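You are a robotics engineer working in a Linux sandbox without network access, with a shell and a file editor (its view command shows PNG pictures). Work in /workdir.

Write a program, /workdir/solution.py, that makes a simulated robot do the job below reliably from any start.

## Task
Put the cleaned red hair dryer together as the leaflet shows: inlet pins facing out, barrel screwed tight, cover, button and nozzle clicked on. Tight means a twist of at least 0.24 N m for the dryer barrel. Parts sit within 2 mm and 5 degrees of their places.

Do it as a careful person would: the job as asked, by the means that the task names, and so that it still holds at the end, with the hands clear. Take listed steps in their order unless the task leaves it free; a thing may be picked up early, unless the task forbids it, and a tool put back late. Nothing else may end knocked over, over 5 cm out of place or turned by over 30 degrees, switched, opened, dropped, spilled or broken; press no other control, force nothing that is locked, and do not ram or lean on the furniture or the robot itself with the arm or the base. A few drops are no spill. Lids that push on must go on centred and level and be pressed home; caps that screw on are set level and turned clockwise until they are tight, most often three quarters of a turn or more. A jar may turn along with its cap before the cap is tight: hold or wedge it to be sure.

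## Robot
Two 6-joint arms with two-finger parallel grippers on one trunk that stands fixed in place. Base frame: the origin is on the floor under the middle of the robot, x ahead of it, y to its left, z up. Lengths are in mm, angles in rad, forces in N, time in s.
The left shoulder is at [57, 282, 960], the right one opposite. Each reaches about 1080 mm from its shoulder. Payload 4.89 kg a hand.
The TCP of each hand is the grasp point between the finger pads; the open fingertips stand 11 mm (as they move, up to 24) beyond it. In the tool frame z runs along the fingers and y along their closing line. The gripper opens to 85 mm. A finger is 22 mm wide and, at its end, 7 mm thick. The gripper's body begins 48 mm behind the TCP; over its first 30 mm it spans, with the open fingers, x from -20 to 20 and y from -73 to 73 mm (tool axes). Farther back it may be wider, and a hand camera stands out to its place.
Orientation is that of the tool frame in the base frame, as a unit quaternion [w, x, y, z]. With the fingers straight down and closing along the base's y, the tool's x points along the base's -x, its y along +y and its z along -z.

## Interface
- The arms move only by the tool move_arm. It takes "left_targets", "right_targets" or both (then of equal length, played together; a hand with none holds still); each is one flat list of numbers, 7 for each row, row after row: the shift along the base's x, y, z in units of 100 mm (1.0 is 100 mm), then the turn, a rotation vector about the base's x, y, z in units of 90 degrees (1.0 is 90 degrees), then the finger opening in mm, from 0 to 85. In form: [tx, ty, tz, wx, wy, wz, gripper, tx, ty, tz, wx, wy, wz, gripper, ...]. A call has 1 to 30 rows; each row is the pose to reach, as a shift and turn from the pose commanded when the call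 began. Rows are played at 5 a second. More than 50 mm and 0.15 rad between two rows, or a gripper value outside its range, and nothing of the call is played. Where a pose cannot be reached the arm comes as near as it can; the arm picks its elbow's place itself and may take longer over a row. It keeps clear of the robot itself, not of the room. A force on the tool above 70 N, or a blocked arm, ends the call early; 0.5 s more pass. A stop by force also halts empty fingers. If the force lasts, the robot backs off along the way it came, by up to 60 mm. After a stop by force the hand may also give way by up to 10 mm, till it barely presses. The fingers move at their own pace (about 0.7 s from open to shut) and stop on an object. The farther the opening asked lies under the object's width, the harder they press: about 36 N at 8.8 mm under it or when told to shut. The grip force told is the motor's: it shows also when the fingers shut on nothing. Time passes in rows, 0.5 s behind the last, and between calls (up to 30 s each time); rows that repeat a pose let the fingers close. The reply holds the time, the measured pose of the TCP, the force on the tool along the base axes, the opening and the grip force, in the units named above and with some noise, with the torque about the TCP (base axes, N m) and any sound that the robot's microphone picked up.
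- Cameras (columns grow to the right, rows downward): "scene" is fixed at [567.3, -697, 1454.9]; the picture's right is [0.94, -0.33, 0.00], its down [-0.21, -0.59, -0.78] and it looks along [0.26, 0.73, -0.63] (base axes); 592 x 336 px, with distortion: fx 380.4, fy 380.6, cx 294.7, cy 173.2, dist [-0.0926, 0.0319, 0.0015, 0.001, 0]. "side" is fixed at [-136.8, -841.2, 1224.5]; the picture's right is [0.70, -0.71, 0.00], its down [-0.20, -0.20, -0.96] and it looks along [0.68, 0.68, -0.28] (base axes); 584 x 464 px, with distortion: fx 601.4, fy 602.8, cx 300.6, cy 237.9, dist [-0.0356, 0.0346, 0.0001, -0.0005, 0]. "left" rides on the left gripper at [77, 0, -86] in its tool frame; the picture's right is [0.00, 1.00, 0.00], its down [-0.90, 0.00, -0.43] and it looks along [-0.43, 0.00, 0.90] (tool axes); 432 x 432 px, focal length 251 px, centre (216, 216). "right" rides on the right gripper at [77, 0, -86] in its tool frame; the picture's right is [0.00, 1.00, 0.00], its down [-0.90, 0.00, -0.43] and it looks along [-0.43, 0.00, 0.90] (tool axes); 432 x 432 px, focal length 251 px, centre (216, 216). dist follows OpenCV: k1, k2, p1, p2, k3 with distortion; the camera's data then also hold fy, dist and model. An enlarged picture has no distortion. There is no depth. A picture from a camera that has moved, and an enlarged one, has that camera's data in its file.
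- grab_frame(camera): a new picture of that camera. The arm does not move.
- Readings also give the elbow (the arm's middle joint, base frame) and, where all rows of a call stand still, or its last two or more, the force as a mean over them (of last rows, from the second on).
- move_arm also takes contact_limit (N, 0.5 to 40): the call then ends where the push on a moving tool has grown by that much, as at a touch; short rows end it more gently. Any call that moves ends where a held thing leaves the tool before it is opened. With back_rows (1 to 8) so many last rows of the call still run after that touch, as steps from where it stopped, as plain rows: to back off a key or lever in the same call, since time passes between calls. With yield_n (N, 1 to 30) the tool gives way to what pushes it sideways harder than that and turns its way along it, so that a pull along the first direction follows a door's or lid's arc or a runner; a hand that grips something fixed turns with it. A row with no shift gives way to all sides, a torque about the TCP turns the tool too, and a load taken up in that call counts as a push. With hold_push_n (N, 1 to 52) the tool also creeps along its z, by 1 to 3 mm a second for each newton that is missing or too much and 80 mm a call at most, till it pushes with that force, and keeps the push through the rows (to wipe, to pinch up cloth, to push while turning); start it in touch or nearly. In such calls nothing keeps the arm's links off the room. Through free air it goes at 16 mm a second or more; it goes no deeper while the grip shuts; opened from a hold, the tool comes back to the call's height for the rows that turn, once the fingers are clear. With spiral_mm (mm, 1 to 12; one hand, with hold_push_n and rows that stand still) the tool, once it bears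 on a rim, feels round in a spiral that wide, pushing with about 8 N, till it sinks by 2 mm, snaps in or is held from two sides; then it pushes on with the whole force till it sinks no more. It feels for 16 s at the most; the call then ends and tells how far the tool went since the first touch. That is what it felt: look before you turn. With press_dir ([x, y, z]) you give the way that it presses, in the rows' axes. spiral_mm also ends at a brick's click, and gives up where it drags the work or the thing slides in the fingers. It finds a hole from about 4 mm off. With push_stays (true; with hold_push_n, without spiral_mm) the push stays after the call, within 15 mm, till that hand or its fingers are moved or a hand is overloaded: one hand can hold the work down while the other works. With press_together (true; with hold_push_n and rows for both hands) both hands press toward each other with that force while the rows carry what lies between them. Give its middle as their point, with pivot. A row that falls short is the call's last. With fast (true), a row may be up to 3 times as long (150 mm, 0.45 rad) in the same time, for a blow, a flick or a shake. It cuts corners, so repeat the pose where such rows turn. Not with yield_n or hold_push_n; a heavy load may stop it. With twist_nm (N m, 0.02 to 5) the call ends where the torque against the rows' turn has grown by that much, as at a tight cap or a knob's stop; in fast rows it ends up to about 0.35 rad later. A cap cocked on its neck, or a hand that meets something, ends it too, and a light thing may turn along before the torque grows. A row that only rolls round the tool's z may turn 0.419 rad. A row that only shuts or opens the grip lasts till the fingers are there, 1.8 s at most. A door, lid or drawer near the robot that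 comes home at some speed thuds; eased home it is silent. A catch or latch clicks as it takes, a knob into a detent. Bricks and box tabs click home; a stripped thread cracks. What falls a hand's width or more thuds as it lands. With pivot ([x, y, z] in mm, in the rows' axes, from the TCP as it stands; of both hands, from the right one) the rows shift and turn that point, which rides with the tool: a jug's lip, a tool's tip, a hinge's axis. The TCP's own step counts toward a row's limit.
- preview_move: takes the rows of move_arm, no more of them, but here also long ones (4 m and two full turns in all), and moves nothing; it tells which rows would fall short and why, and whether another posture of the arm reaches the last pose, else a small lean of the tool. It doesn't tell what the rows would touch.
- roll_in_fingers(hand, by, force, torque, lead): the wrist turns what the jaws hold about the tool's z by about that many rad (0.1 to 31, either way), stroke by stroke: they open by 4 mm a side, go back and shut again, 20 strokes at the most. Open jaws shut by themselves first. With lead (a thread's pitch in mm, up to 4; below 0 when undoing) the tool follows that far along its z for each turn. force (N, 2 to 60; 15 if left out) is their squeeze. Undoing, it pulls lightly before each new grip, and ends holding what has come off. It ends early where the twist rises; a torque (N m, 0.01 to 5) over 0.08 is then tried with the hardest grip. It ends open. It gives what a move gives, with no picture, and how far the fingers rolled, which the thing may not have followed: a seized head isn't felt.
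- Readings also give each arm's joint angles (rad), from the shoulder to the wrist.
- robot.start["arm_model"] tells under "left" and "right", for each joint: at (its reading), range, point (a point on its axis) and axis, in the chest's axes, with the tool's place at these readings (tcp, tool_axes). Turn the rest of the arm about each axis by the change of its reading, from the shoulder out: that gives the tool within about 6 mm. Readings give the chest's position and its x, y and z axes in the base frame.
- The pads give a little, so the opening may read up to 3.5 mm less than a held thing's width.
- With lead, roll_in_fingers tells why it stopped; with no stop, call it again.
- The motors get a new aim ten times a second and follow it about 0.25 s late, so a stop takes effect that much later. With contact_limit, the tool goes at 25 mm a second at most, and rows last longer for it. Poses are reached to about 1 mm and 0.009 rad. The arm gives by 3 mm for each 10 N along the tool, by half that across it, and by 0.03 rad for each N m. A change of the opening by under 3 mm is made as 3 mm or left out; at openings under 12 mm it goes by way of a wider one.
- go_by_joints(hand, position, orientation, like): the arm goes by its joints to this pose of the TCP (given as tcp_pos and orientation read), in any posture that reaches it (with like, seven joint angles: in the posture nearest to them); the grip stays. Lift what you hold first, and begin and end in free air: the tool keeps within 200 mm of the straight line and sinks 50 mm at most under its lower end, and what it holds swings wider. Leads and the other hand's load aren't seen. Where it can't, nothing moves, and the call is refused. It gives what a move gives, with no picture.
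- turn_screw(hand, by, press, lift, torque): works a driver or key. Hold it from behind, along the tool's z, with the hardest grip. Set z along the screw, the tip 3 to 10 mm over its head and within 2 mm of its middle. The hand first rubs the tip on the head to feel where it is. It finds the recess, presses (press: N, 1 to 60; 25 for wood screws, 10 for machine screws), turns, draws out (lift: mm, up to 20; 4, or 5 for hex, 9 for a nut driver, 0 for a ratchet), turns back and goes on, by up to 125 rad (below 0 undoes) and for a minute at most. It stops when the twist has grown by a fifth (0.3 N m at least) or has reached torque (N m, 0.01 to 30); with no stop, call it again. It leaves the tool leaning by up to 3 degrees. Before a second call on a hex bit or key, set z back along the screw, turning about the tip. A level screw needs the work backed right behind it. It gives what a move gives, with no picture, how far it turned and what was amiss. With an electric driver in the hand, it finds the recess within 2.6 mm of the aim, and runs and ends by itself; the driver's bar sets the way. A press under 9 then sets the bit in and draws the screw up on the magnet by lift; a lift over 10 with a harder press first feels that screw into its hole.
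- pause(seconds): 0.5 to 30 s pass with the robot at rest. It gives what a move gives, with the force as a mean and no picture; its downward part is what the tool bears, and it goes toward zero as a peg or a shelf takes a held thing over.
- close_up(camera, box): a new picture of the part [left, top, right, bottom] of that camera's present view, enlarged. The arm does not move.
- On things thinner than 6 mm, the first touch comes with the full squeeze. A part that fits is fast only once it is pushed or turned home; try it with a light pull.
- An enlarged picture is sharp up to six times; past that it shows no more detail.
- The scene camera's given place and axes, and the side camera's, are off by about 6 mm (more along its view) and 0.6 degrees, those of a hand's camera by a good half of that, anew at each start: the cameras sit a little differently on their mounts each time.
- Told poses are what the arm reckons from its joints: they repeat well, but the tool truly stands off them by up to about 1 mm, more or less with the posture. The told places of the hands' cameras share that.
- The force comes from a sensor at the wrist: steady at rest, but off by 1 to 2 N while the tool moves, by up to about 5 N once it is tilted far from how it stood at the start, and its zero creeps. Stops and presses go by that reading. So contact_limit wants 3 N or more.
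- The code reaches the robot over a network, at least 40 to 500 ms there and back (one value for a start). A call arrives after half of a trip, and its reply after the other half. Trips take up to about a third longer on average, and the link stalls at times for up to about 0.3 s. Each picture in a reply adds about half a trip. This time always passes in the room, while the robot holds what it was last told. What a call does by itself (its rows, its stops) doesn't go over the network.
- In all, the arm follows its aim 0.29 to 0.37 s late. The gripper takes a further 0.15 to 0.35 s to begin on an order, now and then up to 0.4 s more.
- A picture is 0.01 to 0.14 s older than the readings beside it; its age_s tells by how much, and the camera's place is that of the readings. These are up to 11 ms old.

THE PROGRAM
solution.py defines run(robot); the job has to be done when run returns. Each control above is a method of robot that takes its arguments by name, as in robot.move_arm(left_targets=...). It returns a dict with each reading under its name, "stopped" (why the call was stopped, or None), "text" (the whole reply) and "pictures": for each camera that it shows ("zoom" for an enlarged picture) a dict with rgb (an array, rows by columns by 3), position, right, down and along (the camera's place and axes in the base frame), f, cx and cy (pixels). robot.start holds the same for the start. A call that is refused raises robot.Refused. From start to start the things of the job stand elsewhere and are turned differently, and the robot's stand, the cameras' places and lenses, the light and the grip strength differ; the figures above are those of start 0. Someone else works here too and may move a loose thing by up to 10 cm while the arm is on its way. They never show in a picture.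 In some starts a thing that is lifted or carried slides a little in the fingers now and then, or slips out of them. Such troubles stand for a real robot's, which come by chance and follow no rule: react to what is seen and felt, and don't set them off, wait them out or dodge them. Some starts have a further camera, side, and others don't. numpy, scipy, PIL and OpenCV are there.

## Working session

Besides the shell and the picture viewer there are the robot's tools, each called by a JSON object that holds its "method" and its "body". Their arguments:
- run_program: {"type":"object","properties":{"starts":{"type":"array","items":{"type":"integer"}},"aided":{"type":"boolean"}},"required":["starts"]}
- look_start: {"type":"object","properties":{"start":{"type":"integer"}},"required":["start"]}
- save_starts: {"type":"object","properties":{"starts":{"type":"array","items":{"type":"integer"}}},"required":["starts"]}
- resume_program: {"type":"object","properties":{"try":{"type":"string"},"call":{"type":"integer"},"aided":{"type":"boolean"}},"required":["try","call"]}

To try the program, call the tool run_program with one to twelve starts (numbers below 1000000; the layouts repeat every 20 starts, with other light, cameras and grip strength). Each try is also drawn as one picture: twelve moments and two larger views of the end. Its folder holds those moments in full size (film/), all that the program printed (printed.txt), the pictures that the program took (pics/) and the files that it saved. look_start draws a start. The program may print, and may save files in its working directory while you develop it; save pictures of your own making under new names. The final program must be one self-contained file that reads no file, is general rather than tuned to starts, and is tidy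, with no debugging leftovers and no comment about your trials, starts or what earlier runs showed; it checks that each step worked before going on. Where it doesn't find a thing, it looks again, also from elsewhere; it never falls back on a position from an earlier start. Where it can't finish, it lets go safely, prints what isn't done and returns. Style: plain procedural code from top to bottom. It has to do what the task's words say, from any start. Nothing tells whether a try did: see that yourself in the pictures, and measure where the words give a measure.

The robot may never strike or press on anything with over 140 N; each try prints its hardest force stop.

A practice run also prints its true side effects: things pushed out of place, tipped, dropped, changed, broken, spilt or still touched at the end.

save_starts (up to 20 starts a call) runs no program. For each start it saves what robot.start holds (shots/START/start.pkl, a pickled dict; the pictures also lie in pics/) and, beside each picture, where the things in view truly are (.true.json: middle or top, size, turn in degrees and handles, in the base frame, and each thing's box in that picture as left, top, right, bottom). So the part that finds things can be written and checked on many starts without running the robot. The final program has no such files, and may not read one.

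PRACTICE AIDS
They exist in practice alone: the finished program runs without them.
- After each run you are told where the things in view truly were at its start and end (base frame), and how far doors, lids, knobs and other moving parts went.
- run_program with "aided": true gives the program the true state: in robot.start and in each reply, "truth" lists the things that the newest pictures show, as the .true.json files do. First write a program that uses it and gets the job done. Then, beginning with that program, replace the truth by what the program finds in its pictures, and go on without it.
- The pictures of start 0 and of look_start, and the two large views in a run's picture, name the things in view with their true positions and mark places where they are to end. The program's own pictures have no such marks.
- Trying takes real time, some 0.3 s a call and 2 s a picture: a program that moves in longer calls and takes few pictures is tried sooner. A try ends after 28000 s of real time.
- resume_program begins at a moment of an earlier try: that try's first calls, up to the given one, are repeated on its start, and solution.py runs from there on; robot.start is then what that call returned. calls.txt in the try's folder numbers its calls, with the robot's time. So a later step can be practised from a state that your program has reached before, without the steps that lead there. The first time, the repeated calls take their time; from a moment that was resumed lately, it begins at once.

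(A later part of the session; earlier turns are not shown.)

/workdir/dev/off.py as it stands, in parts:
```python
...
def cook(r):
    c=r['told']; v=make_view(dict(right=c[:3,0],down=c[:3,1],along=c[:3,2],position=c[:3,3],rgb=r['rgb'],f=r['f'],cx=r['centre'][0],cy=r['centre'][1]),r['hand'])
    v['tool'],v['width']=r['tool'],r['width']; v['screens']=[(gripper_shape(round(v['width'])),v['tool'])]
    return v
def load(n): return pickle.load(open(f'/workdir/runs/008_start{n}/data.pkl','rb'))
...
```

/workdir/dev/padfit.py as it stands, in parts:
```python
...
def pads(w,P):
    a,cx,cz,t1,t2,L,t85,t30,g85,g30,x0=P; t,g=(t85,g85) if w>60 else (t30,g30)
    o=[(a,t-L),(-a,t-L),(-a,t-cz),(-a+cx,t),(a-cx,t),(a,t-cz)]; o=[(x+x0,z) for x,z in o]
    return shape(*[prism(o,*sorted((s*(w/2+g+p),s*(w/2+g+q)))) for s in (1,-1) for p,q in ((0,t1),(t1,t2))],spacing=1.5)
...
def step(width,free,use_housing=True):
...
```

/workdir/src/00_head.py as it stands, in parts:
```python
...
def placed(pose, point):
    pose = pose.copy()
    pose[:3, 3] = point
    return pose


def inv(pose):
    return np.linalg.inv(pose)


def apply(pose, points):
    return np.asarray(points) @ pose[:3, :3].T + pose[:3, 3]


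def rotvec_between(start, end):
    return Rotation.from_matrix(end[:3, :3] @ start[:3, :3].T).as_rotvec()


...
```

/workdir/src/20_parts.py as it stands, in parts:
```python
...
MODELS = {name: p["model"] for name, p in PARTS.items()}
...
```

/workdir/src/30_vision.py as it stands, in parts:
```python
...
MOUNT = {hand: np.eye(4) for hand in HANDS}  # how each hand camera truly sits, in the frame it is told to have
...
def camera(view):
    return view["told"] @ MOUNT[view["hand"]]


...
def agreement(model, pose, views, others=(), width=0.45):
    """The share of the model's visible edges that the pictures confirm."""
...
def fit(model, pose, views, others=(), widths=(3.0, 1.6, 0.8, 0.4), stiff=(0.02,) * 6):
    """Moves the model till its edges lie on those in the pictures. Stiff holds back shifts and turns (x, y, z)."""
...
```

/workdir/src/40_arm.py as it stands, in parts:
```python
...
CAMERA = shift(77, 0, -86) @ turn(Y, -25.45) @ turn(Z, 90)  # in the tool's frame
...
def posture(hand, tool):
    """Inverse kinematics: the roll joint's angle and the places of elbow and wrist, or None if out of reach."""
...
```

View /workdir/pics/m.png

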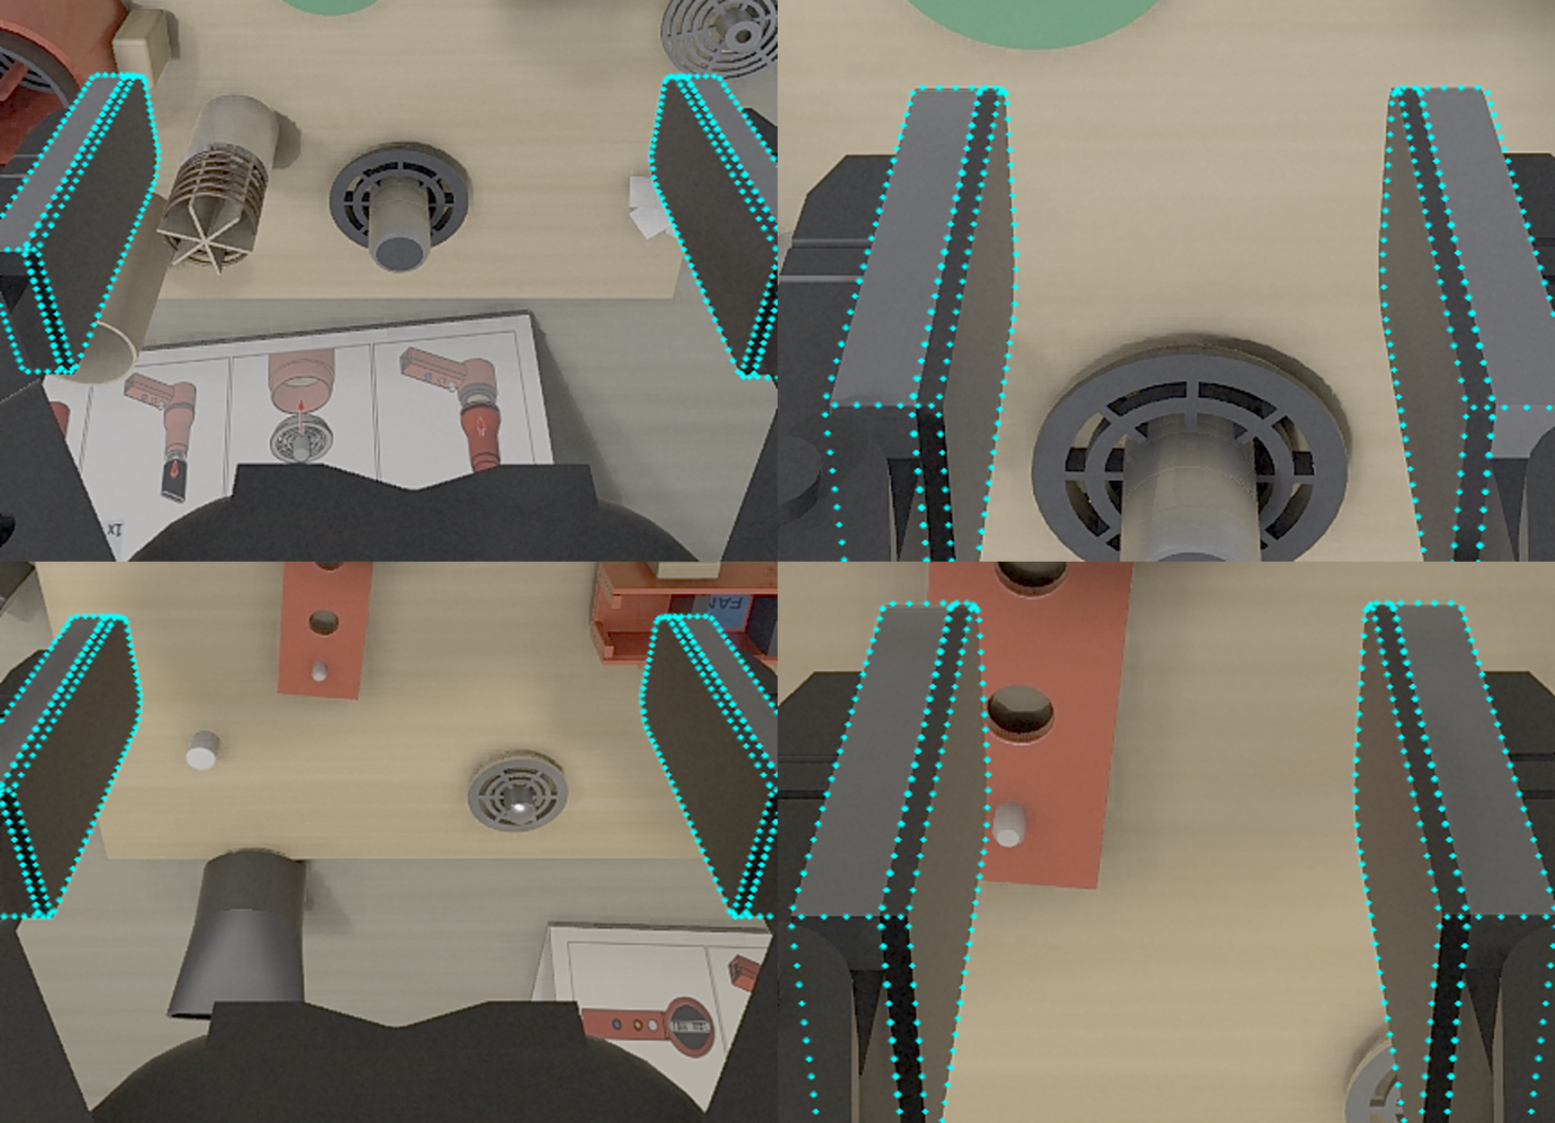

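```bash
cd /workdir && cat > /tmp/a.py <<'EOF'
src=open('/workdir/dev/padfit.py').read().split("if __name__")[0]
exec(src)
P=np.array([10.95,2.8,3.24,1.55,6.63,37.3,11.56,24.24,.08,.07,0.])
for w in (4,3,2,1.2,.7,.4,.3): step(w,np.zeros(K),False)
for c in cases: c['F']=c['M'].copy()
for w in (2,1.2,.8): step(w,np.zeros(K))
for w in (.5,.4,.3,.25): step(w,np.ones(K))
for c in cases: c['J']=c['M'].copy(); c['M']=np.eye(4)
pickle.dump((P,{(c['n'],c['h']):(c['J'],c['H']) for c in cases}),open('/workdir/dev/mounts.pkl','wb'))
for w in (4,3,2,1.2,.7,.4,.3,.25): step(w,np.zeros(K),False)
for c in cases:
    MOUNT[c['h']]=c['J']; d=inv(c['J'])@c['M']
    print(c['n'],c['h'],'J',c['J'][:3,3],np.degrees(rotvec_between(np.eye(4),c['J'])),'diff',d[:3,3],np.degrees(rotvec_between(np.eye(4),d)),'at250',apply(d,[0,0,250])-[0,0,250],'H',c['H'][:3,3]-c['H0'][:3,3],round(agreement(MODELS['housing'],c['H'],[cook(v) for v in c['hv']]),2))
EOF
time python3 /tmp/a.py | sed 's/np.float64//g' | tail -21
```

```text
0.25 {'a': (10.9), 'cx': (2.67), 'cz': (3.27), 't1': (1.55), 't2': (6.62), 'L': (37.25), 'tip85': (11.5), 'tip30': (24.16), 'gap85': (0.04), 'gap30': (0.05), 'x0': (0.21)}
3 left J [ 0.79 -2.06 -0.24] [-0.06 -0.92  0.24] diff [-1.27  0.52 -0.17] [0.27 0.65 0.02] at250 [ 1.57 -0.67 -0.19] H [ 0.3  -1.5  -1.34] 0.6
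3 right J [-0.86  0.76  1.08] [ 0.8  -0.32  0.25] diff [-0.86 -0.77  0.32] [-0.45  0.49  0.12] at250 [1.26 1.2  0.3 ] H [-0.98 -1.   -1.28] 0.55
5 left J [ 1.07 -0.48  1.86] [-0.09 -0.48 -0.03] diff [-0.34  0.42 -0.26] [ 0.25  0.17 -0.01] at250 [ 0.41 -0.66 -0.26] H [ 1.75 -0.62 -0.79] 0.56
5 right J [ 5.12 -3.37 -6.65] [-0.44 -0.84 -0.02] diff [-1.1   0.28 -0.18] [0.15 0.54 0.  ] at250 [ 1.24 -0.37 -0.19] H [ 0.72 -1.08 -0.9 ] 0.58
6 left J [-1.02  0.72  4.91] [-0.02 -0.15  0.21] diff [-0.38  0.09  0.15] [ 0.04  0.17 -0.07] at250 [ 0.38 -0.08  0.15] H [-0.74 -0.36 -0.69] 0.58
6 right J [1.15 0.34 3.57] [ 0.42  0.39 -0.04] diff [ 0.16 -0.47  0.25] [-0.28 -0.09 -0.02] at250 [-0.23  0.76  0.25] H [-0.92  0.54 -0.82] 0.6
7 left J [-0.17  1.39 -2.47] [0.16 0.23 0.29] diff [ 0.75 -0.19  0.17] [-0.1  -0.37  0.  ] at250 [-0.89  0.24  0.17] H [-0.46  1.57 -0.21] 0.55
7 right J [-0.78  0.65 -6.46] [-0.05  0.51  0.09] diff [ 0.72  0.06 -0.02] [ 0.03 -0.35  0.01] at250 [-0.8  -0.07 -0.02] H [0.12 1.59 0.31] 0.57
11 left J [-3.39 -0.12  5.66] [-0.29  0.28 -0.01] diff [ 0.59  0.58 -0.38] [ 0.34 -0.33 -0.06] at250 [-0.87 -0.92 -0.39] H [ 0.66  1.04 -0.89] 0.59
11 right J [0.07 0.1  1.72] [-0.39  0.02  0.05] diff [-0.37  0.38 -0.18] [0.22 0.2  0.04] at250 [ 0.51 -0.57 -0.19] H [ 1.13 -0.24 -0.43] 0.64
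12 left J [ 6.04 -3.72  5.04] [ 0.07 -0.42  0.22] diff [-0.53  1.18 -0.63] [ 0.64  0.25 -0.07] at250 [ 0.57 -1.62 -0.64] H [ 0.91 -1.11 -0.97] 0.52
12 right J [2.47 1.72 1.21] [0.19 0.08 0.08] diff [-0.13  0.01  0.06] [0.   0.07 0.  ] at250 [ 0.17 -0.    0.06] H [-0.61  0.08  0.02] 0.48
14 left J [ 5.85 -2.41  2.67] [-0.12 -0.61 -0.12] diff [-0.79  0.6  -0.36] [0.36 0.42 0.02] at250 [ 1.04 -0.96 -0.37] H [ 1.23 -0.85 -1.23] 0.57
14 right J [ 0.11  2.81 -2.34] [ 0.26 -0.27 -0.  ] diff [-0.71  0.25  0.  ] [0.13 0.37 0.03] at250 [ 0.9  -0.31 -0.  ] H [-0.53 -1.   -1.79] 0.6
15 left J [ 0.96  2.97 -1.66] [ 0.48  0.19 -0.08] diff [ 0.04 -0.21  0.12] [-0.13 -0.02 -0.01] at250 [-0.05  0.36  0.12] H [-1.03  0.45 -0.52] 0.57
15 right J [-2.56  0.29 -6.81] [0.3  0.44 0.12] diff [ 0.93 -0.63  0.29] [-0.34 -0.46 -0.06] at250 [-1.1   0.83  0.28] H [-0.81  1.34 -0.04] 0.55
18 left J [-1.42 -0.47 -3.1 ] [-0.2   0.8   0.23] diff [ 1.24  0.61 -0.17] [ 0.34 -0.64 -0.04] at250 [-1.54 -0.85 -0.19] H [-0.06  1.77 -0.37] 0.59
18 right J [ 0.66 -4.67  2.  ] [-0.36 -0.22  0.06] diff [ 0.02  0.93 -0.27] [ 0.53 -0.03 -0.05] at250 [-0.1  -1.38 -0.28] H [-0.21  0.57 -0.7 ] 0.5
19 left J [-2.66 -1.02 -3.78] [ 0.13  0.31 -0.08] diff [ 1.13  0.54 -0.27] [ 0.29 -0.56 -0.  ] at250 [-1.33 -0.73 -0.28] H [ 0.25  1.36 -1.2 ] 0.53
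19 right J [-3.02 -2.82 -6.93] [-0.49  0.42 -0.14] diff [ 0.34  0.61 -0.26] [ 0.32 -0.18 -0.03] at250 [-0.42 -0.79 -0.27] H [ 1.3   0.77 -1.07] 0.53
real	0m39.574s
user	1m5.310s
sys	0m4.714s
```

```bash
cd /workdir && cat > /tmp/a.py <<'EOF'
src=open('/workdir/dev/padfit.py').read().split("if __name__")[0]
exec(src)
P,J=pickle.load(open('/workdir/dev/mounts.pkl','rb'))
for which in (0,1):
  E=[]
  for c in cases:
    MOUNT[c['h']]=np.eye(4); v=c['f'][which]; m=pads(v['width'],P)
    p=fit(m,np.eye(4),[v],widths=(4,3,2,1.2),stiff=(.02,.02,.02,30,30,30))
    p=fit(m,p,[v],widths=(.8,.5,.3,.25,.2),stiff=(.02,)*6)
    M=inv(v['told'])@inv(p)@v['told']; d=inv(J[c['n'],c['h']][0])@M
    e=np.r_[np.degrees(rotvec_between(np.eye(4),d)),apply(d,[0,20,130])-[0,20,130],apply(d,[0,0,250])-[0,0,250]]; E.append(e)
    if which==0: print(c['n'],c['h'],e,round(agreement(m,p,[v],width=.25),2))
  print('mean',np.mean(E,0),'\nstd ',np.std(E,0))
EOF
time python3 /tmp/a.py | sed 's/np.float64//g' | tail -25
```

```text
3 left [-0.06  0.65 -0.    0.19  0.08  0.09  1.56  0.21  0.11] 0.76
3 right [-0.28  0.48  0.13  0.21  0.16  0.05  1.27  0.75  0.14] 0.72
5 left [ 0.41  0.16 -0.02  0.04 -0.25 -0.33  0.37 -1.1  -0.48] 0.75
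5 right [ 0.19  0.6  -0.04  0.1  -0.1  -0.2   1.33 -0.5  -0.27] 0.76
6 left [-0.26  0.27 -0.14  0.03  0.18  0.34  0.54  0.73  0.43] 0.74
6 right [-0.12 -0.06 -0.05 -0.05  0.06  0.03 -0.18  0.31  0.07] 0.75
7 left [-0.06 -0.33 -0.02 -0.11 -0.01  0.05 -0.81  0.11  0.07] 0.7
7 right [ 0.04 -0.33 -0.01 -0.08 -0.01  0.02 -0.78 -0.09  0.  ] 0.69
11 left [ 0.15 -0.37 -0.04 -0.14 -0.11 -0.22 -0.94 -0.42 -0.27] 0.66
11 right [ 0.2   0.2   0.03  0.08 -0.12 -0.19  0.52 -0.54 -0.26] 0.79
12 left [-0.05  0.35 -0.1   0.07  0.08 -0.13  0.75  0.18 -0.11] 0.66
12 right [-0.09  0.11  0.02  0.04  0.06  0.06  0.28  0.25  0.09] 0.63
14 left [ 0.18  0.41  0.1   0.22 -0.13 -0.14  1.11 -0.5  -0.21] 0.72
14 right [ 0.06  0.41 -0.04  0.06  0.01  0.04  0.91 -0.11  0.02] 0.75
15 left [-0.31  0.01 -0.03 -0.01  0.15  0.21  0.01  0.81  0.31] 0.74
15 right [-0.21 -0.46 -0.06 -0.11  0.06  0.07 -1.08  0.49  0.13] 0.69
18 left [ 0.1  -0.66  0.02 -0.14 -0.03  0.11 -1.52 -0.23  0.07] 0.73
18 right [ 0.21  0.   -0.    0.02 -0.1   0.01  0.03 -0.55 -0.07] 0.64
19 left [ 0.13 -0.46 -0.13 -0.23 -0.03 -0.09 -1.25 -0.31 -0.14] 0.7
19 right [ 0.24 -0.15 -0.07 -0.07 -0.08 -0.08 -0.4  -0.57 -0.16] 0.68
mean [ 0.02  0.04 -0.02  0.01 -0.01 -0.01  0.09 -0.05 -0.03] 
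std  [0.19 0.38 0.06 0.12 0.11 0.15 0.91 0.51 0.21]
mean [-0.11  0.08 -0.07 -0.1  -0.18 -0.94  0.05  0.05 -0.92] 
std  [1.04 0.53 0.3  0.48 0.64 4.08 0.93 1.61 3.81]
real	0m4.063s
user	0m3.858s
sys	0m0.356s
```

```bash
cd /workdir && cat > /tmp/a.py <<'EOF'
src=open('/workdir/dev/padfit.py').read().split("if __name__")[0]
exec(src)
P,J=pickle.load(open('/workdir/dev/mounts.pkl','rb'))
for c in cases:
    if c['n'] not in (3,18,7): continue
    MOUNT[c['h']]=np.eye(4); v=c['f'][0]; m=pads(v['width'],P)
    p=fit(m,np.eye(4),[v],widths=(4,3,2,1.2),stiff=(.02,.02,.02,30,30,30))
    p=fit(m,p,[v],widths=(.8,.5,.3,.25,.2),stiff=(.02,)*6)
    MOUNT[c['h']]=inv(v['told'])@inv(p)@v['told']
    print(c['n'],c['h'])
    for v in c['hv']:
        v=cook(v); H=fit(MODELS['housing'],J[c['n'],c['h']][1],[v],widths=(1.5,1,.6,.4,.3,.3))
        r=np.degrees(rotvec_between(c['H0'],H)); t=apply(H,[50,0,30])-apply(c['H0'],[50,0,30]); R=camera(v)[:3,:3]
        print('   roll %4.0f dist %3.0f'%(posture(c['h'],v['tool'])['roll'],np.linalg.norm(camera(v)[:3,3]-apply(H,[50,0,30]))),'base rot',r,'tr',t,' cam rot',r@R,'tr',t@R,round(agreement(MODELS['housing'],H,[v]),2))
EOF
time python3 /tmp/a.py | sed 's/np.float64//g'
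```

```text
3 left
   roll   29 dist 290 base rot [ 0.13 -0.14  0.02] tr [-0.17  0.62 -1.58]  cam rot [-0.16  0.1   0.03] tr [ 0.64 -0.86  1.33] 0.67
   roll -107 dist 282 base rot [-0.07  0.16  0.  ] tr [ 1.52 -2.12 -0.68]  cam rot [-0.12 -0.06 -0.11] tr [2.16 0.14 1.6 ] 0.65
   roll  -34 dist 283 base rot [ 0.03 -0.07  0.1 ] tr [ 1.35 -0.41 -1.2 ]  cam rot [-0.02  0.13  0.02] tr [ 0.78 -0.46  1.62] 0.62
   roll   83 dist 297 base rot [0.02 0.21 0.  ] tr [-1.47 -0.26 -1.21]  cam rot [0.12 0.08 0.15] tr [ 0.95 -1.62 -0.4 ] 0.62
   roll   34 dist 292 base rot [-0.04  0.02  0.  ] tr [-0.18  0.38 -1.29]  cam rot [ 0.03 -0.02 -0.04] tr [ 0.4  -1.18  0.54] 0.63
   roll   11 dist 288 base rot [-0.04  0.09  0.1 ] tr [ 0.66  0.03 -1.17]  cam rot [ 0.08  0.06 -0.09] tr [ 0.15 -0.7   1.13] 0.63
3 right
   roll  -31 dist 289 base rot [-0.08  0.06 -0.1 ] tr [-0.07  0.29 -0.7 ]  cam rot [ 0.04 -0.13  0.04] tr [ 0.27 -0.45  0.55] 0.58
   roll  106 dist 297 base rot [-0.2   0.16 -0.01] tr [-3.16 -0.9  -0.16]  cam rot [0.13 0.1  0.2 ] tr [ 3.28 -0.05  0.3 ] 0.6
   roll   32 dist 296 base rot [ 0.01  0.41 -0.02] tr [-2.14  0.41 -0.83]  cam rot [0.25 0.14 0.29] tr [ 1.9  -1.26 -0.5 ] 0.58
   roll  -85 dist 284 base rot [ 0.12 -0.01  0.01] tr [ 0.44 -0.5  -0.78]  cam rot [0.09 0.05 0.07] tr [ 0.01 -0.34  0.96] 0.61
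   roll  -35 dist 288 base rot [ 0.13  0.32 -0.  ] tr [-0.23  0.55 -1.2 ]  cam rot [0.34 0.03 0.07] tr [ 0.5  -1.2   0.33] 0.59
   roll  -60 dist 285 base rot [0.11 0.05 0.01] tr [ 0.66 -0.11 -0.92]  cam rot [0.1  0.04 0.06] tr [ 0.23 -0.48  1.01] 0.61
7 left
   roll   10 dist 292 base rot [-0.18 -0.1   0.02] tr [-0.15  0.63 -0.85]  cam rot [-0.14 -0.13 -0.1 ] tr [ 0.59 -0.66  0.61] 0.61
   roll -108 dist 284 base rot [ 0.25 -0.02 -0.01] tr [-1.16  1.76 -0.27]  cam rot [ 0.24 -0.04 -0.05] tr [-1.7  -0.84 -0.96] 0.6
   roll  -34 dist 285 base rot [ 0.12 -0.07  0.06] tr [-0.75  0.64 -0.6 ]  cam rot [0.05 0.11 0.08] tr [-0.17 -1.   -0.55] 0.55
   roll   84 dist 299 base rot [-0.04  0.11 -0.  ] tr [0.46 0.78 0.23]  cam rot [0.1  0.03 0.05] tr [0.15 0.64 0.66] 0.55
   roll   33 dist 294 base rot [-0.08  0.16 -0.04] tr [ 0.29  0.82 -0.24]  cam rot [ 0.17 -0.06 -0.02] tr [ 0.76 -0.    0.49] 0.55
   roll   11 dist 292 base rot [0.03 0.26 0.06] tr [-0.07  0.39 -0.49]  cam rot [ 0.26  0.04 -0.04] tr [ 0.36 -0.49  0.12] 0.56
7 right
   roll  -31 dist 295 base rot [-0.21 -0.24 -0.01] tr [0.11 0.8  0.78]  cam rot [-0.27 -0.15 -0.08] tr [ 0.81  0.37 -0.69] 0.56
   roll  106 dist 304 base rot [ 0.01 -0.13 -0.02] tr [1.43 1.23 0.58]  cam rot [ 0.03 -0.08 -0.1 ] tr [-1.76  0.83  0.28] 0.61
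   roll   32 dist 302 base rot [-0.08 -0.06 -0.07] tr [0.99 0.62 0.75]  cam rot [ 0.02 -0.1  -0.05] tr [-0.35  1.2   0.6 ] 0.57
   roll  -85 dist 288 base rot [ 0.08 -0.09  0.03] tr [-0.53  0.98  0.14]  cam rot [0.   0.08 0.09] tr [ 0.23 -0.42 -1.01] 0.57
   roll  -35 dist 294 base rot [-0.03  0.07  0.05] tr [0.12 0.8  0.28]  cam rot [ 0.06  0.02 -0.06] tr [ 0.81  0.23 -0.15] 0.58
   roll  -60 dist 291 base rot [-0.03 -0.04  0.04] tr [-0.03  0.73  0.07]  cam rot [-0.05  0.03 -0.02] tr [ 0.62 -0.13 -0.38] 0.59
18 left
   roll   23 dist 293 base rot [-0.24 -0.13 -0.01] tr [ 0.51  0.22 -1.1 ]  cam rot [-0.09 -0.23 -0.12] tr [ 0.12 -0.09  1.22] 0.64
   roll -116 dist 284 base rot [ 0.21  0.23 -0.05] tr [-1.21  2.56 -0.56]  cam rot [ 0.11 -0.19 -0.23] tr [-2.02 -1.46 -1.46] 0.62
   roll  -43 dist 286 base rot [-0.01  0.07  0.04] tr [-0.79  0.46 -1.06]  cam rot [ 0.04  0.01 -0.07] tr [-0.32 -1.35 -0.23] 0.57
   roll  100 dist 300 base rot [0.09 0.21 0.05] tr [ 2.06  0.84 -0.76]  cam rot [-0.01  0.16  0.18] tr [-1.65  0.08  1.66] 0.54
   roll   26 dist 294 base rot [-0.17  0.11 -0.09] tr [ 0.63 -0.06 -0.72]  cam rot [ 0.13 -0.16 -0.09] tr [-0.17 -0.33  0.89] 0.58
   roll -143 dist 289 base rot [ 0.19  0.41 -0.05] tr [-0.15  3.46 -0.38]  cam rot [-0.26 -0.29 -0.23] tr [-3.08 -1.38 -0.88] 0.66
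18 right
   roll  -40 dist 286 base rot [-0.05  0.49  0.05] tr [-0.76  0.64 -1.52]  cam rot [ 0.48 -0.06 -0.14] tr [ 0.5  -1.69  0.45] 0.5
   roll   98 dist 295 base rot [-0.08  0.03  0.11] tr [-0.12  0.2  -0.96]  cam rot [ 0.07  0.12 -0.  ] tr [ 0.05 -0.73  0.67] 0.51
   roll   25 dist 293 base rot [0.03 0.35 0.03] tr [-0.24  0.24 -1.68]  cam rot [0.2  0.17 0.24] tr [ 0.34 -1.45  0.85] 0.49
   roll  -19 dist 288 base rot [-0.08  0.36 -0.1 ] tr [-0.15  0.5  -1.73]  cam rot [ 0.37 -0.1   0.03] tr [ 0.51 -1.54  0.8 ] 0.5
   roll  -89 dist 289 base rot [0.32 0.14 0.03] tr [-0.44  1.65 -1.1 ]  cam rot [ 0.35 -0.01 -0.04] tr [ 0.16 -1.93  0.6 ] 0.59
   roll  -66 dist 283 base rot [-0.02  0.08  0.05] tr [-0.11  0.85 -1.59]  cam rot [ 0.06  0.02 -0.07] tr [ 0.68 -1.64  0.33] 0.52
real	0m5.346s
user	0m8.886s
sys	0m0.596s
```

```bash
cd /workdir && cat > /tmp/a.py <<'EOF'
src=open('/workdir/dev/padfit.py').read().split("if __name__")[0]
exec(src)
P,J=pickle.load(open('/workdir/dev/mounts.pkl','rb'))
for c in cases:
    MOUNT[c['h']]=np.eye(4); v=c['f'][0]; m=pads(v['width'],P)
    p=fit(m,np.eye(4),[v],widths=(4,3,2,1.2),stiff=(.02,.02,.02,30,30,30))
    p=fit(m,p,[v],widths=(.8,.5,.3,.25,.2),stiff=(.02,)*6)
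    MOUNT[c['h']]=inv(v['told'])@inv(p)@v['told']
    A=[];b=[];rel=[]
    for v in c['hv']:
        v=cook(v); H=fit(MODELS['housing'],J[c['n'],c['h']][1],[v],widths=(1.5,1,.6,.4,.3,.3))
        t=apply(H,[50,0,30])-apply(c['H0'],[50,0,30]); A.append(np.hstack([np.eye(3),-v['tool'][:3,:2]])); b.append(t); rel.append(inv(v['tool'])@v['told'])
    A=np.vstack(A); b=np.concatenate(b); x=np.linalg.lstsq(A,b,rcond=None)[0]
    print(c['n'],c['h'],'base',x[:3],'tool',x[3:],'res',(b-A@x).reshape(-1,3).std(0),'before',b.reshape(-1,3).std(0),'told noise',np.std([r[:3,3] for r in rel],0),np.degrees(np.std([rotvec_between(rel[0],r) for r in rel],0)))
EOF
time python3 /tmp/a.py | sed 's/np.float64//g'
```

```text
3 left base [-0.11 -1.42 -1.33] tool [ 0.29 -1.78] res [0.11 0.17 0.24] before [1.03 0.89 0.27] told noise [0.53 0.85 0.54] [0.05 0.08 0.05]
3 right base [-1.19 -1.15 -1.19] tool [ 0.86 -1.74] res [0.17 0.12 0.36] before [1.41 0.52 0.31] told noise [0.54 0.77 0.47] [0.09 0.04 0.05]
5 left base [ 1.78 -0.55  0.11] tool [-2.15 -0.34] res [0.21 0.22 0.36] before [0.92 1.33 0.26] told noise [0.64 1.2  0.52] [0.05 0.06 0.06]
5 right base [ 0.46 -1.14 -0.47] tool [-0.96 -1.59] res [0.17 0.11 0.2 ] before [0.98 1.36 0.32] told noise [0.84 0.75 0.48] [0.05 0.04 0.07]
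6 left base [-0.96 -0.37 -1.35] tool [ 1.46 -0.45] res [0.15 0.11 0.2 ] before [0.48 0.89 0.39] told noise [0.74 0.56 0.48] [0.08 0.05 0.05]
6 right base [-0.88  0.47 -0.63] tool [0.27 0.22] res [0.07 0.06 0.16] before [0.15 0.23 0.15] told noise [0.49 0.65 0.48] [0.06 0.05 0.02]
7 left base [-0.21  1.47 -0.5 ] tool [0.27 0.92] res [0.1  0.18 0.31] before [0.56 0.44 0.34] told noise [0.51 0.55 0.26] [0.09 0.04 0.05]
7 right base [0.56 1.36 0.64] tool [-0.41  0.79] res [0.12 0.12 0.25] before [0.66 0.2  0.28] told noise [0.28 0.56 0.32] [0.04 0.06 0.03]
11 left base [ 1.01  1.08 -0.42] tool [-0.88  1.13] res [0.09 0.16 0.37] before [0.63 1.15 0.36] told noise [1.15 0.72 0.62] [0.05 0.08 0.05]
11 right base [ 1.12 -0.42 -0.08] tool [-1.04 -0.76] res [0.07 0.09 0.17] before [0.5  0.82 0.31] told noise [0.59 0.68 0.4 ] [0.06 0.07 0.04]
12 left base [ 0.68 -1.09  0.07] tool [-0.32 -0.67] res [0.4  0.28 0.34] before [0.69 0.51 0.28] told noise [0.64 0.84 0.41] [0.04 0.04 0.02]
12 right base [-0.47 -0.16 -0.15] tool [ 0.21 -0.62] res [0.26 0.29 0.2 ] before [0.43 0.51 0.23] told noise [0.36 0.66 0.33] [0.06 0.03 0.03]
14 left base [ 1.14 -0.82 -0.93] tool [-0.91 -1.42] res [0.1  0.18 0.24] before [1.28 0.91 0.17] told noise [0.85 1.39 0.27] [0.03 0.07 0.07]
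14 right base [-0.72 -1.06 -1.74] tool [-0.23 -1.07] res [0.06 0.16 0.23] before [0.72 0.53 0.26] told noise [0.8  0.64 0.35] [0.04 0.03 0.05]
15 left base [-1.19  0.37 -0.7 ] tool [ 1.3  -0.06] res [0.13 0.13 0.39] before [0.51 0.56 0.58] told noise [0.68 0.91 0.61] [0.08 0.08 0.04]
15 right base [-0.53  1.29 -0.42] tool [0.82 1.32] res [0.1  0.1  0.25] before [0.69 0.87 0.31] told noise [0.84 0.48 0.54] [0.06 0.03 0.04]
18 left base [ 0.49  1.74 -0.68] tool [-0.19  1.76] res [0.1  0.17 0.26] before [1.07 1.3  0.25] told noise [0.92 0.76 0.53] [0.1  0.08 0.04]
18 right base [-0.    0.71 -1.18] tool [-0.6   0.04] res [0.26 0.18 0.26] before [0.23 0.49 0.29] told noise [0.5  0.85 0.42] [0.07 0.11 0.06]
19 left base [ 0.44  1.15 -0.95] tool [-0.66  1.68] res [0.21 0.25 0.38] before [0.94 1.16 0.3 ] told noise [1.04 0.53 0.6 ] [0.04 0.03 0.02]
19 right base [ 1.24  0.63 -0.77] tool [-1.11  0.65] res [0.21 0.2  0.31] before [0.93 0.64 0.36] told noise [0.68 0.81 0.22] [0.07 0.03 0.02]
real	0m13.485s
user	0m24.736s
sys	0m0.993s
```

```bash
cd /workdir && cat > /tmp/a.py <<'EOF'
src=open('/workdir/dev/padfit.py').read().split("if __name__")[0]
exec(src)
P,J=pickle.load(open('/workdir/dev/mounts.pkl','rb'))
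s=pickle.load(open('shots/3/start.pkl','rb')); print(s['left_tcp_pos'],s['left_orientation'],{k:v for k,v in s['pictures']['left'].items() if k!='rgb'})
for c in cases:
    MOUNT[c['h']]=np.eye(4); v=c['f'][0]; m=pads(v['width'],P)
    p=fit(m,np.eye(4),[v],widths=(4,3,2,1.2),stiff=(.02,.02,.02,30,30,30))
    p=fit(m,p,[v],widths=(.8,.5,.3,.25,.2),stiff=(.02,)*6)
    MOUNT[c['h']]=inv(v['told'])@inv(p)@v['told']; rel0=v['told']
    A=[];b=[];rel=[]
    for v in c['hv']:
        v=cook(v); r=inv(v['tool'])@v['told']
        if c['n']==18 and c['h']=='left': print(round(posture(c['h'],v['tool'])['roll']),r[:3,3],v['told'][:3,3]-apply(v['tool'],rel0[:3,3]))
        v['told']=placed(v['told'],v['tool'][:3,3]+(v['told']@inv(rel0))[:3,:3]@rel0[:3,3])
        H=fit(MODELS['housing'],J[c['n'],c['h']][1],[v],widths=(1.5,1,.6,.4,.3,.3))
        t=apply(H,[50,0,30])-apply(c['H0'],[50,0,30]); A.append(np.hstack([np.eye(3),-v['tool'][:3,:2]])); b.append(t); rel.append(inv(v['tool'])@v['told'])
    A=np.vstack(A); b=np.concatenate(b); x=np.linalg.lstsq(A,b,rcond=None)[0]
    print(c['n'],c['h'],'base',x[:3],'tool',x[3:],'res',(b-A@x).reshape(-1,3).std(0),'before',b.reshape(-1,3).std(0))
EOF
time python3 /tmp/a.py | sed 's/np.float64//g'
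```

```text
[591.0, 170.2, 1021.4] [-0.001, 0.0, 1.0, 0.0] {'position': array([ 514.6,  168.7, 1107.3]), 'right': array([-0.,  1., -0.]), 'down': array([0.9 , 0.  , 0.43]), 'along': array([ 0.43, -0.  , -0.9 ]), 'f': 251.0, 'cx': 216.0, 'cy': 216.0, 'age_s': 0.077}
3 left base [-0.42 -0.04 -1.45] tool [ 0.76 -0.55] res [0.2  0.07 0.28] before [0.44 0.53 0.26]
3 right base [-0.19 -0.35 -1.12] tool [ 0.01 -0.8 ] res [0.25 0.25 0.23] before [0.52 0.48 0.23]
5 left base [ 0.08 -0.54 -0.12] tool [-0.21 -0.02] res [0.14 0.13 0.15] before [0.12 0.24 0.12]
5 right base [-0.09 -0.02 -0.56] tool [-0.15 -0.45] res [0.14 0.16 0.09] before [0.23 0.43 0.09]
6 left base [ 0.11  0.28 -1.09] tool [0.13 0.21] res [0.13 0.14 0.12] before [0.17 0.19 0.14]
6 right base [ 0.11  0.04 -0.5 ] tool [-0.52 -0.19] res [0.18 0.25 0.3 ] before [0.18 0.42 0.34]
7 left base [ 0.16  0.58 -0.75] tool [0.21 0.08] res [0.2  0.13 0.31] before [0.25 0.11 0.32]
7 right base [0.08 0.68 0.31] tool [0.11 0.17] res [0.16 0.15 0.41] before [0.17 0.22 0.4 ]
11 left base [-0.18  0.25 -0.37] tool [ 0.48 -0.01] res [0.15 0.19 0.13] before [0.4  0.27 0.1 ]
11 right base [ 0.03 -0.   -0.33] tool [ 0.21 -0.36] res [0.1  0.17 0.24] before [0.32 0.19 0.26]
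12 left base [ 0.42 -0.02  0.15] tool [0.16 0.29] res [0.22 0.27 0.26] before [0.36 0.27 0.28]
12 right base [ 0.13  0.44 -0.09] tool [-0.21 -0.08] res [0.32 0.19 0.09] before [0.27 0.31 0.12]
14 left base [ 0.01  0.36 -0.59] tool [ 0.43 -0.24] res [0.12 0.07 0.27] before [0.26 0.35 0.29]
14 right base [-0.61  0.18 -1.49] tool [-0.58  0.  ] res [0.21 0.14 0.32] before [0.21 0.36 0.43]
15 left base [ 0.31  0.64 -1.01] tool [0.22 0.32] res [0.12 0.18 0.12] before [0.26 0.23 0.13]
15 right base [ 0.53  0.33 -0.05] tool [-0.41  0.12] res [0.12 0.2  0.17] before [0.25 0.27 0.15]
23 [ 76.12   1.03 -85.44] [ 0.03 -0.25 -0.17]
-116 [ 78.3    0.15 -86.32] [-0.31  2.47 -0.68]
-43 [ 77.38   1.07 -85.91] [-0.96  0.8  -0.48]
100 [ 76.07  -0.03 -84.76] [ 1.41  0.03 -0.68]
26 [ 76.58   1.39 -85.36] [-0.27  0.06 -0.47]
-143 [ 78.24  -0.78 -86.11] [ 0.86  2.87 -0.25]
18 left base [ 0.04  0.44 -0.81] tool [0.69 0.41] res [0.13 0.09 0.18] before [0.62 0.33 0.23]
18 right base [-1.15  0.38 -1.17] tool [ 0.57 -0.31] res [0.25 0.25 0.28] before [0.53 0.2  0.36]
19 left base [-0.24 -0.27 -0.84] tool [0.02 0.02] res [0.12 0.18 0.22] before [0.12 0.18 0.23]
19 right base [ 0.17  0.26 -0.8 ] tool [-0.12  0.22] res [0.16 0.12 0.25] before [0.24 0.19 0.24]
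real	0m13.030s
user	0m23.764s
sys	0m1.049s
```

```bash
cd /workdir
cat > /tmp/a.py <<'EOF'
src=open('/workdir/dev/padfit.py').read().split("if __name__")[0]
exec(src)
P,J=pickle.load(open('/workdir/dev/mounts.pkl','rb'))
for c in cases:
    rel0=c['f'][0]['told']; c['f'][0]['width']=85.1; c['f']=c['f'][:1]
    c['hv']=[dict(v,told=v['tool']@rel0) for v in c['hv']]; c['M'],c['H']=J[c['n'],c['h']]
for w in (1.2,.8): step(w,np.zeros(K))
free=np.ones(K); free[[7,9]]=0
for w in (.5,.4,.3,.25,.25,.2,.2,.2): step(w,free)
print(np.mean([c['H'][:3,3]-c['H0'][:3,3] for c in cases],0),np.std([c['H'][:3,3]-c['H0'][:3,3] for c in cases],0))
E=[]
for c in cases:
    MOUNT[c['h']]=np.eye(4); v=c['f'][0]; m=pads(v['width'],P)
    p=fit(m,np.eye(4),[v],widths=(4,3,2,1.2),stiff=(.02,.02,.02,30,30,30))
    p=fit(m,p,[v],widths=(.8,.5,.3,.25,.2),stiff=(.02,)*6)
    M=inv(v['told'])@inv(p)@v['told']; d=inv(c['M'])@M
    e=np.r_[np.degrees(rotvec_between(np.eye(4),d)),apply(d,[0,20,130])-[0,20,130],apply(d,[0,0,250])-[0,0,250]]; E.append(e)
    print(c['n'],c['h'],(v['told']@c['M'])[:3,3],np.degrees(rotvec_between(CAMERA,v['told']@c['M'])),np.degrees(rotvec_between(CAMERA,v['told'])))
print('mean',np.mean(E,0),'\nstd ',np.std(E,0))
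pickle.dump({(c['n'],c['h']):(c['f'][0]['told']@c['M'],c['H']) for c in cases},open('/workdir/dev/eyes.pkl','wb'))
EOF
time python3 /tmp/a.py | sed 's/np.float64//g' | tail -25
```

```text
0.2 {'a': (10.93), 'cx': (2.91), 'cz': (3.19), 't1': (1.53), 't2': (6.66), 'L': (37.43), 'tip85': (11.5), 'tip30': (24.16), 'gap85': (0.23), 'gap30': (0.05), 'x0': (0.09)}
0.2 {'a': (10.93), 'cx': (2.92), 'cz': (3.19), 't1': (1.53), 't2': (6.66), 'L': (37.43), 'tip85': (11.52), 'tip30': (24.16), 'gap85': (0.23), 'gap30': (0.05), 'x0': (0.08)}
[ 0.04  0.16 -0.27] [0.32 0.28 0.56]
3 left [ 78.58  -1.57 -85.33] [0.3  0.03 0.26] [ 0.1  0.1 -0.1]
3 right [ 77.32  -2.42 -85.12] [-0.11  0.32  0.19] [ 0.08  0.05 -0.09]
5 left [ 74.57   0.18 -84.54] [ 0.25  0.32 -0.01] [ 0.01 -0.04 -0.04]
5 right [ 81.97   3.25 -91.02] [ 0.37 -0.35  0.16] [ 0.1   0.05 -0.02]
6 left [ 75.72  -1.96 -81.53] [-0.11 -0.4   0.19] [-0.02 -0.09  0.09]
6 right [ 76.11   1.84 -83.  ] [-0.17  0.09 -0.08] [ 0.02 -0.13  0.  ]
7 left [ 77.29   1.67 -88.68] [-0.02  0.1   0.36] [-0.02  0.01 -0.01]
7 right [ 78.83   0.57 -92.07] [-0.26 -0.09  0.02] [-0.03  0.01  0.01]
11 left [ 73.23  -1.21 -81.21] [ 0.17 -0.02  0.24] [0.02 0.03 0.07]
11 right [ 74.87  -0.68 -84.91] [-0.17 -0.23  0.01] [ 0.06  0.02 -0.01]
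12 left [ 77.8    5.08 -79.9 ] [0.09 0.08 0.48] [-0.04 -0.03 -0.02]
12 right [ 75.72   1.99 -85.96] [-0.18 -0.1   0.11] [-0.06 -0.02 -0.01]
14 left [ 76.51   4.26 -83.02] [0.28 0.06 0.11] [ 0.04  0.05 -0.04]
14 right [ 75.76  -1.78 -89.62] [-0.14  0.1  -0.08] [ 0.02 -0.07 -0.03]
15 left [ 76.91   0.42 -88.19] [-0.21  0.14 -0.15] [-0.08 -0.08 -0.02]
15 right [ 81.05  -0.55 -92.38] [-0.04 -0.09  0.06] [-0.09 -0.06 -0.04]
18 left [ 77.83   1.14 -88.61] [-0.32  0.    0.23] [-0.06  0.09  0.09]
18 right [ 79.1    1.38 -82.88] [ 0.36 -0.22  0.27] [0.02 0.08 0.01]
19 left [ 78.75  -0.31 -89.11] [ 0.22  0.12 -0.13] [-0.02 -0.16  0.  ]
19 right [ 81.31  -2.56 -91.54] [-0.24 -0.45 -0.34] [-0.05 -0.06 -0.03]
mean [ 0.1   0.06 -0.05 -0.01 -0.05 -0.04  0.09 -0.26 -0.08] 
std  [0.09 0.09 0.07 0.03 0.06 0.07 0.16 0.25 0.07]
real	0m30.032s
user	0m57.406s
sys	0m0.375s
```

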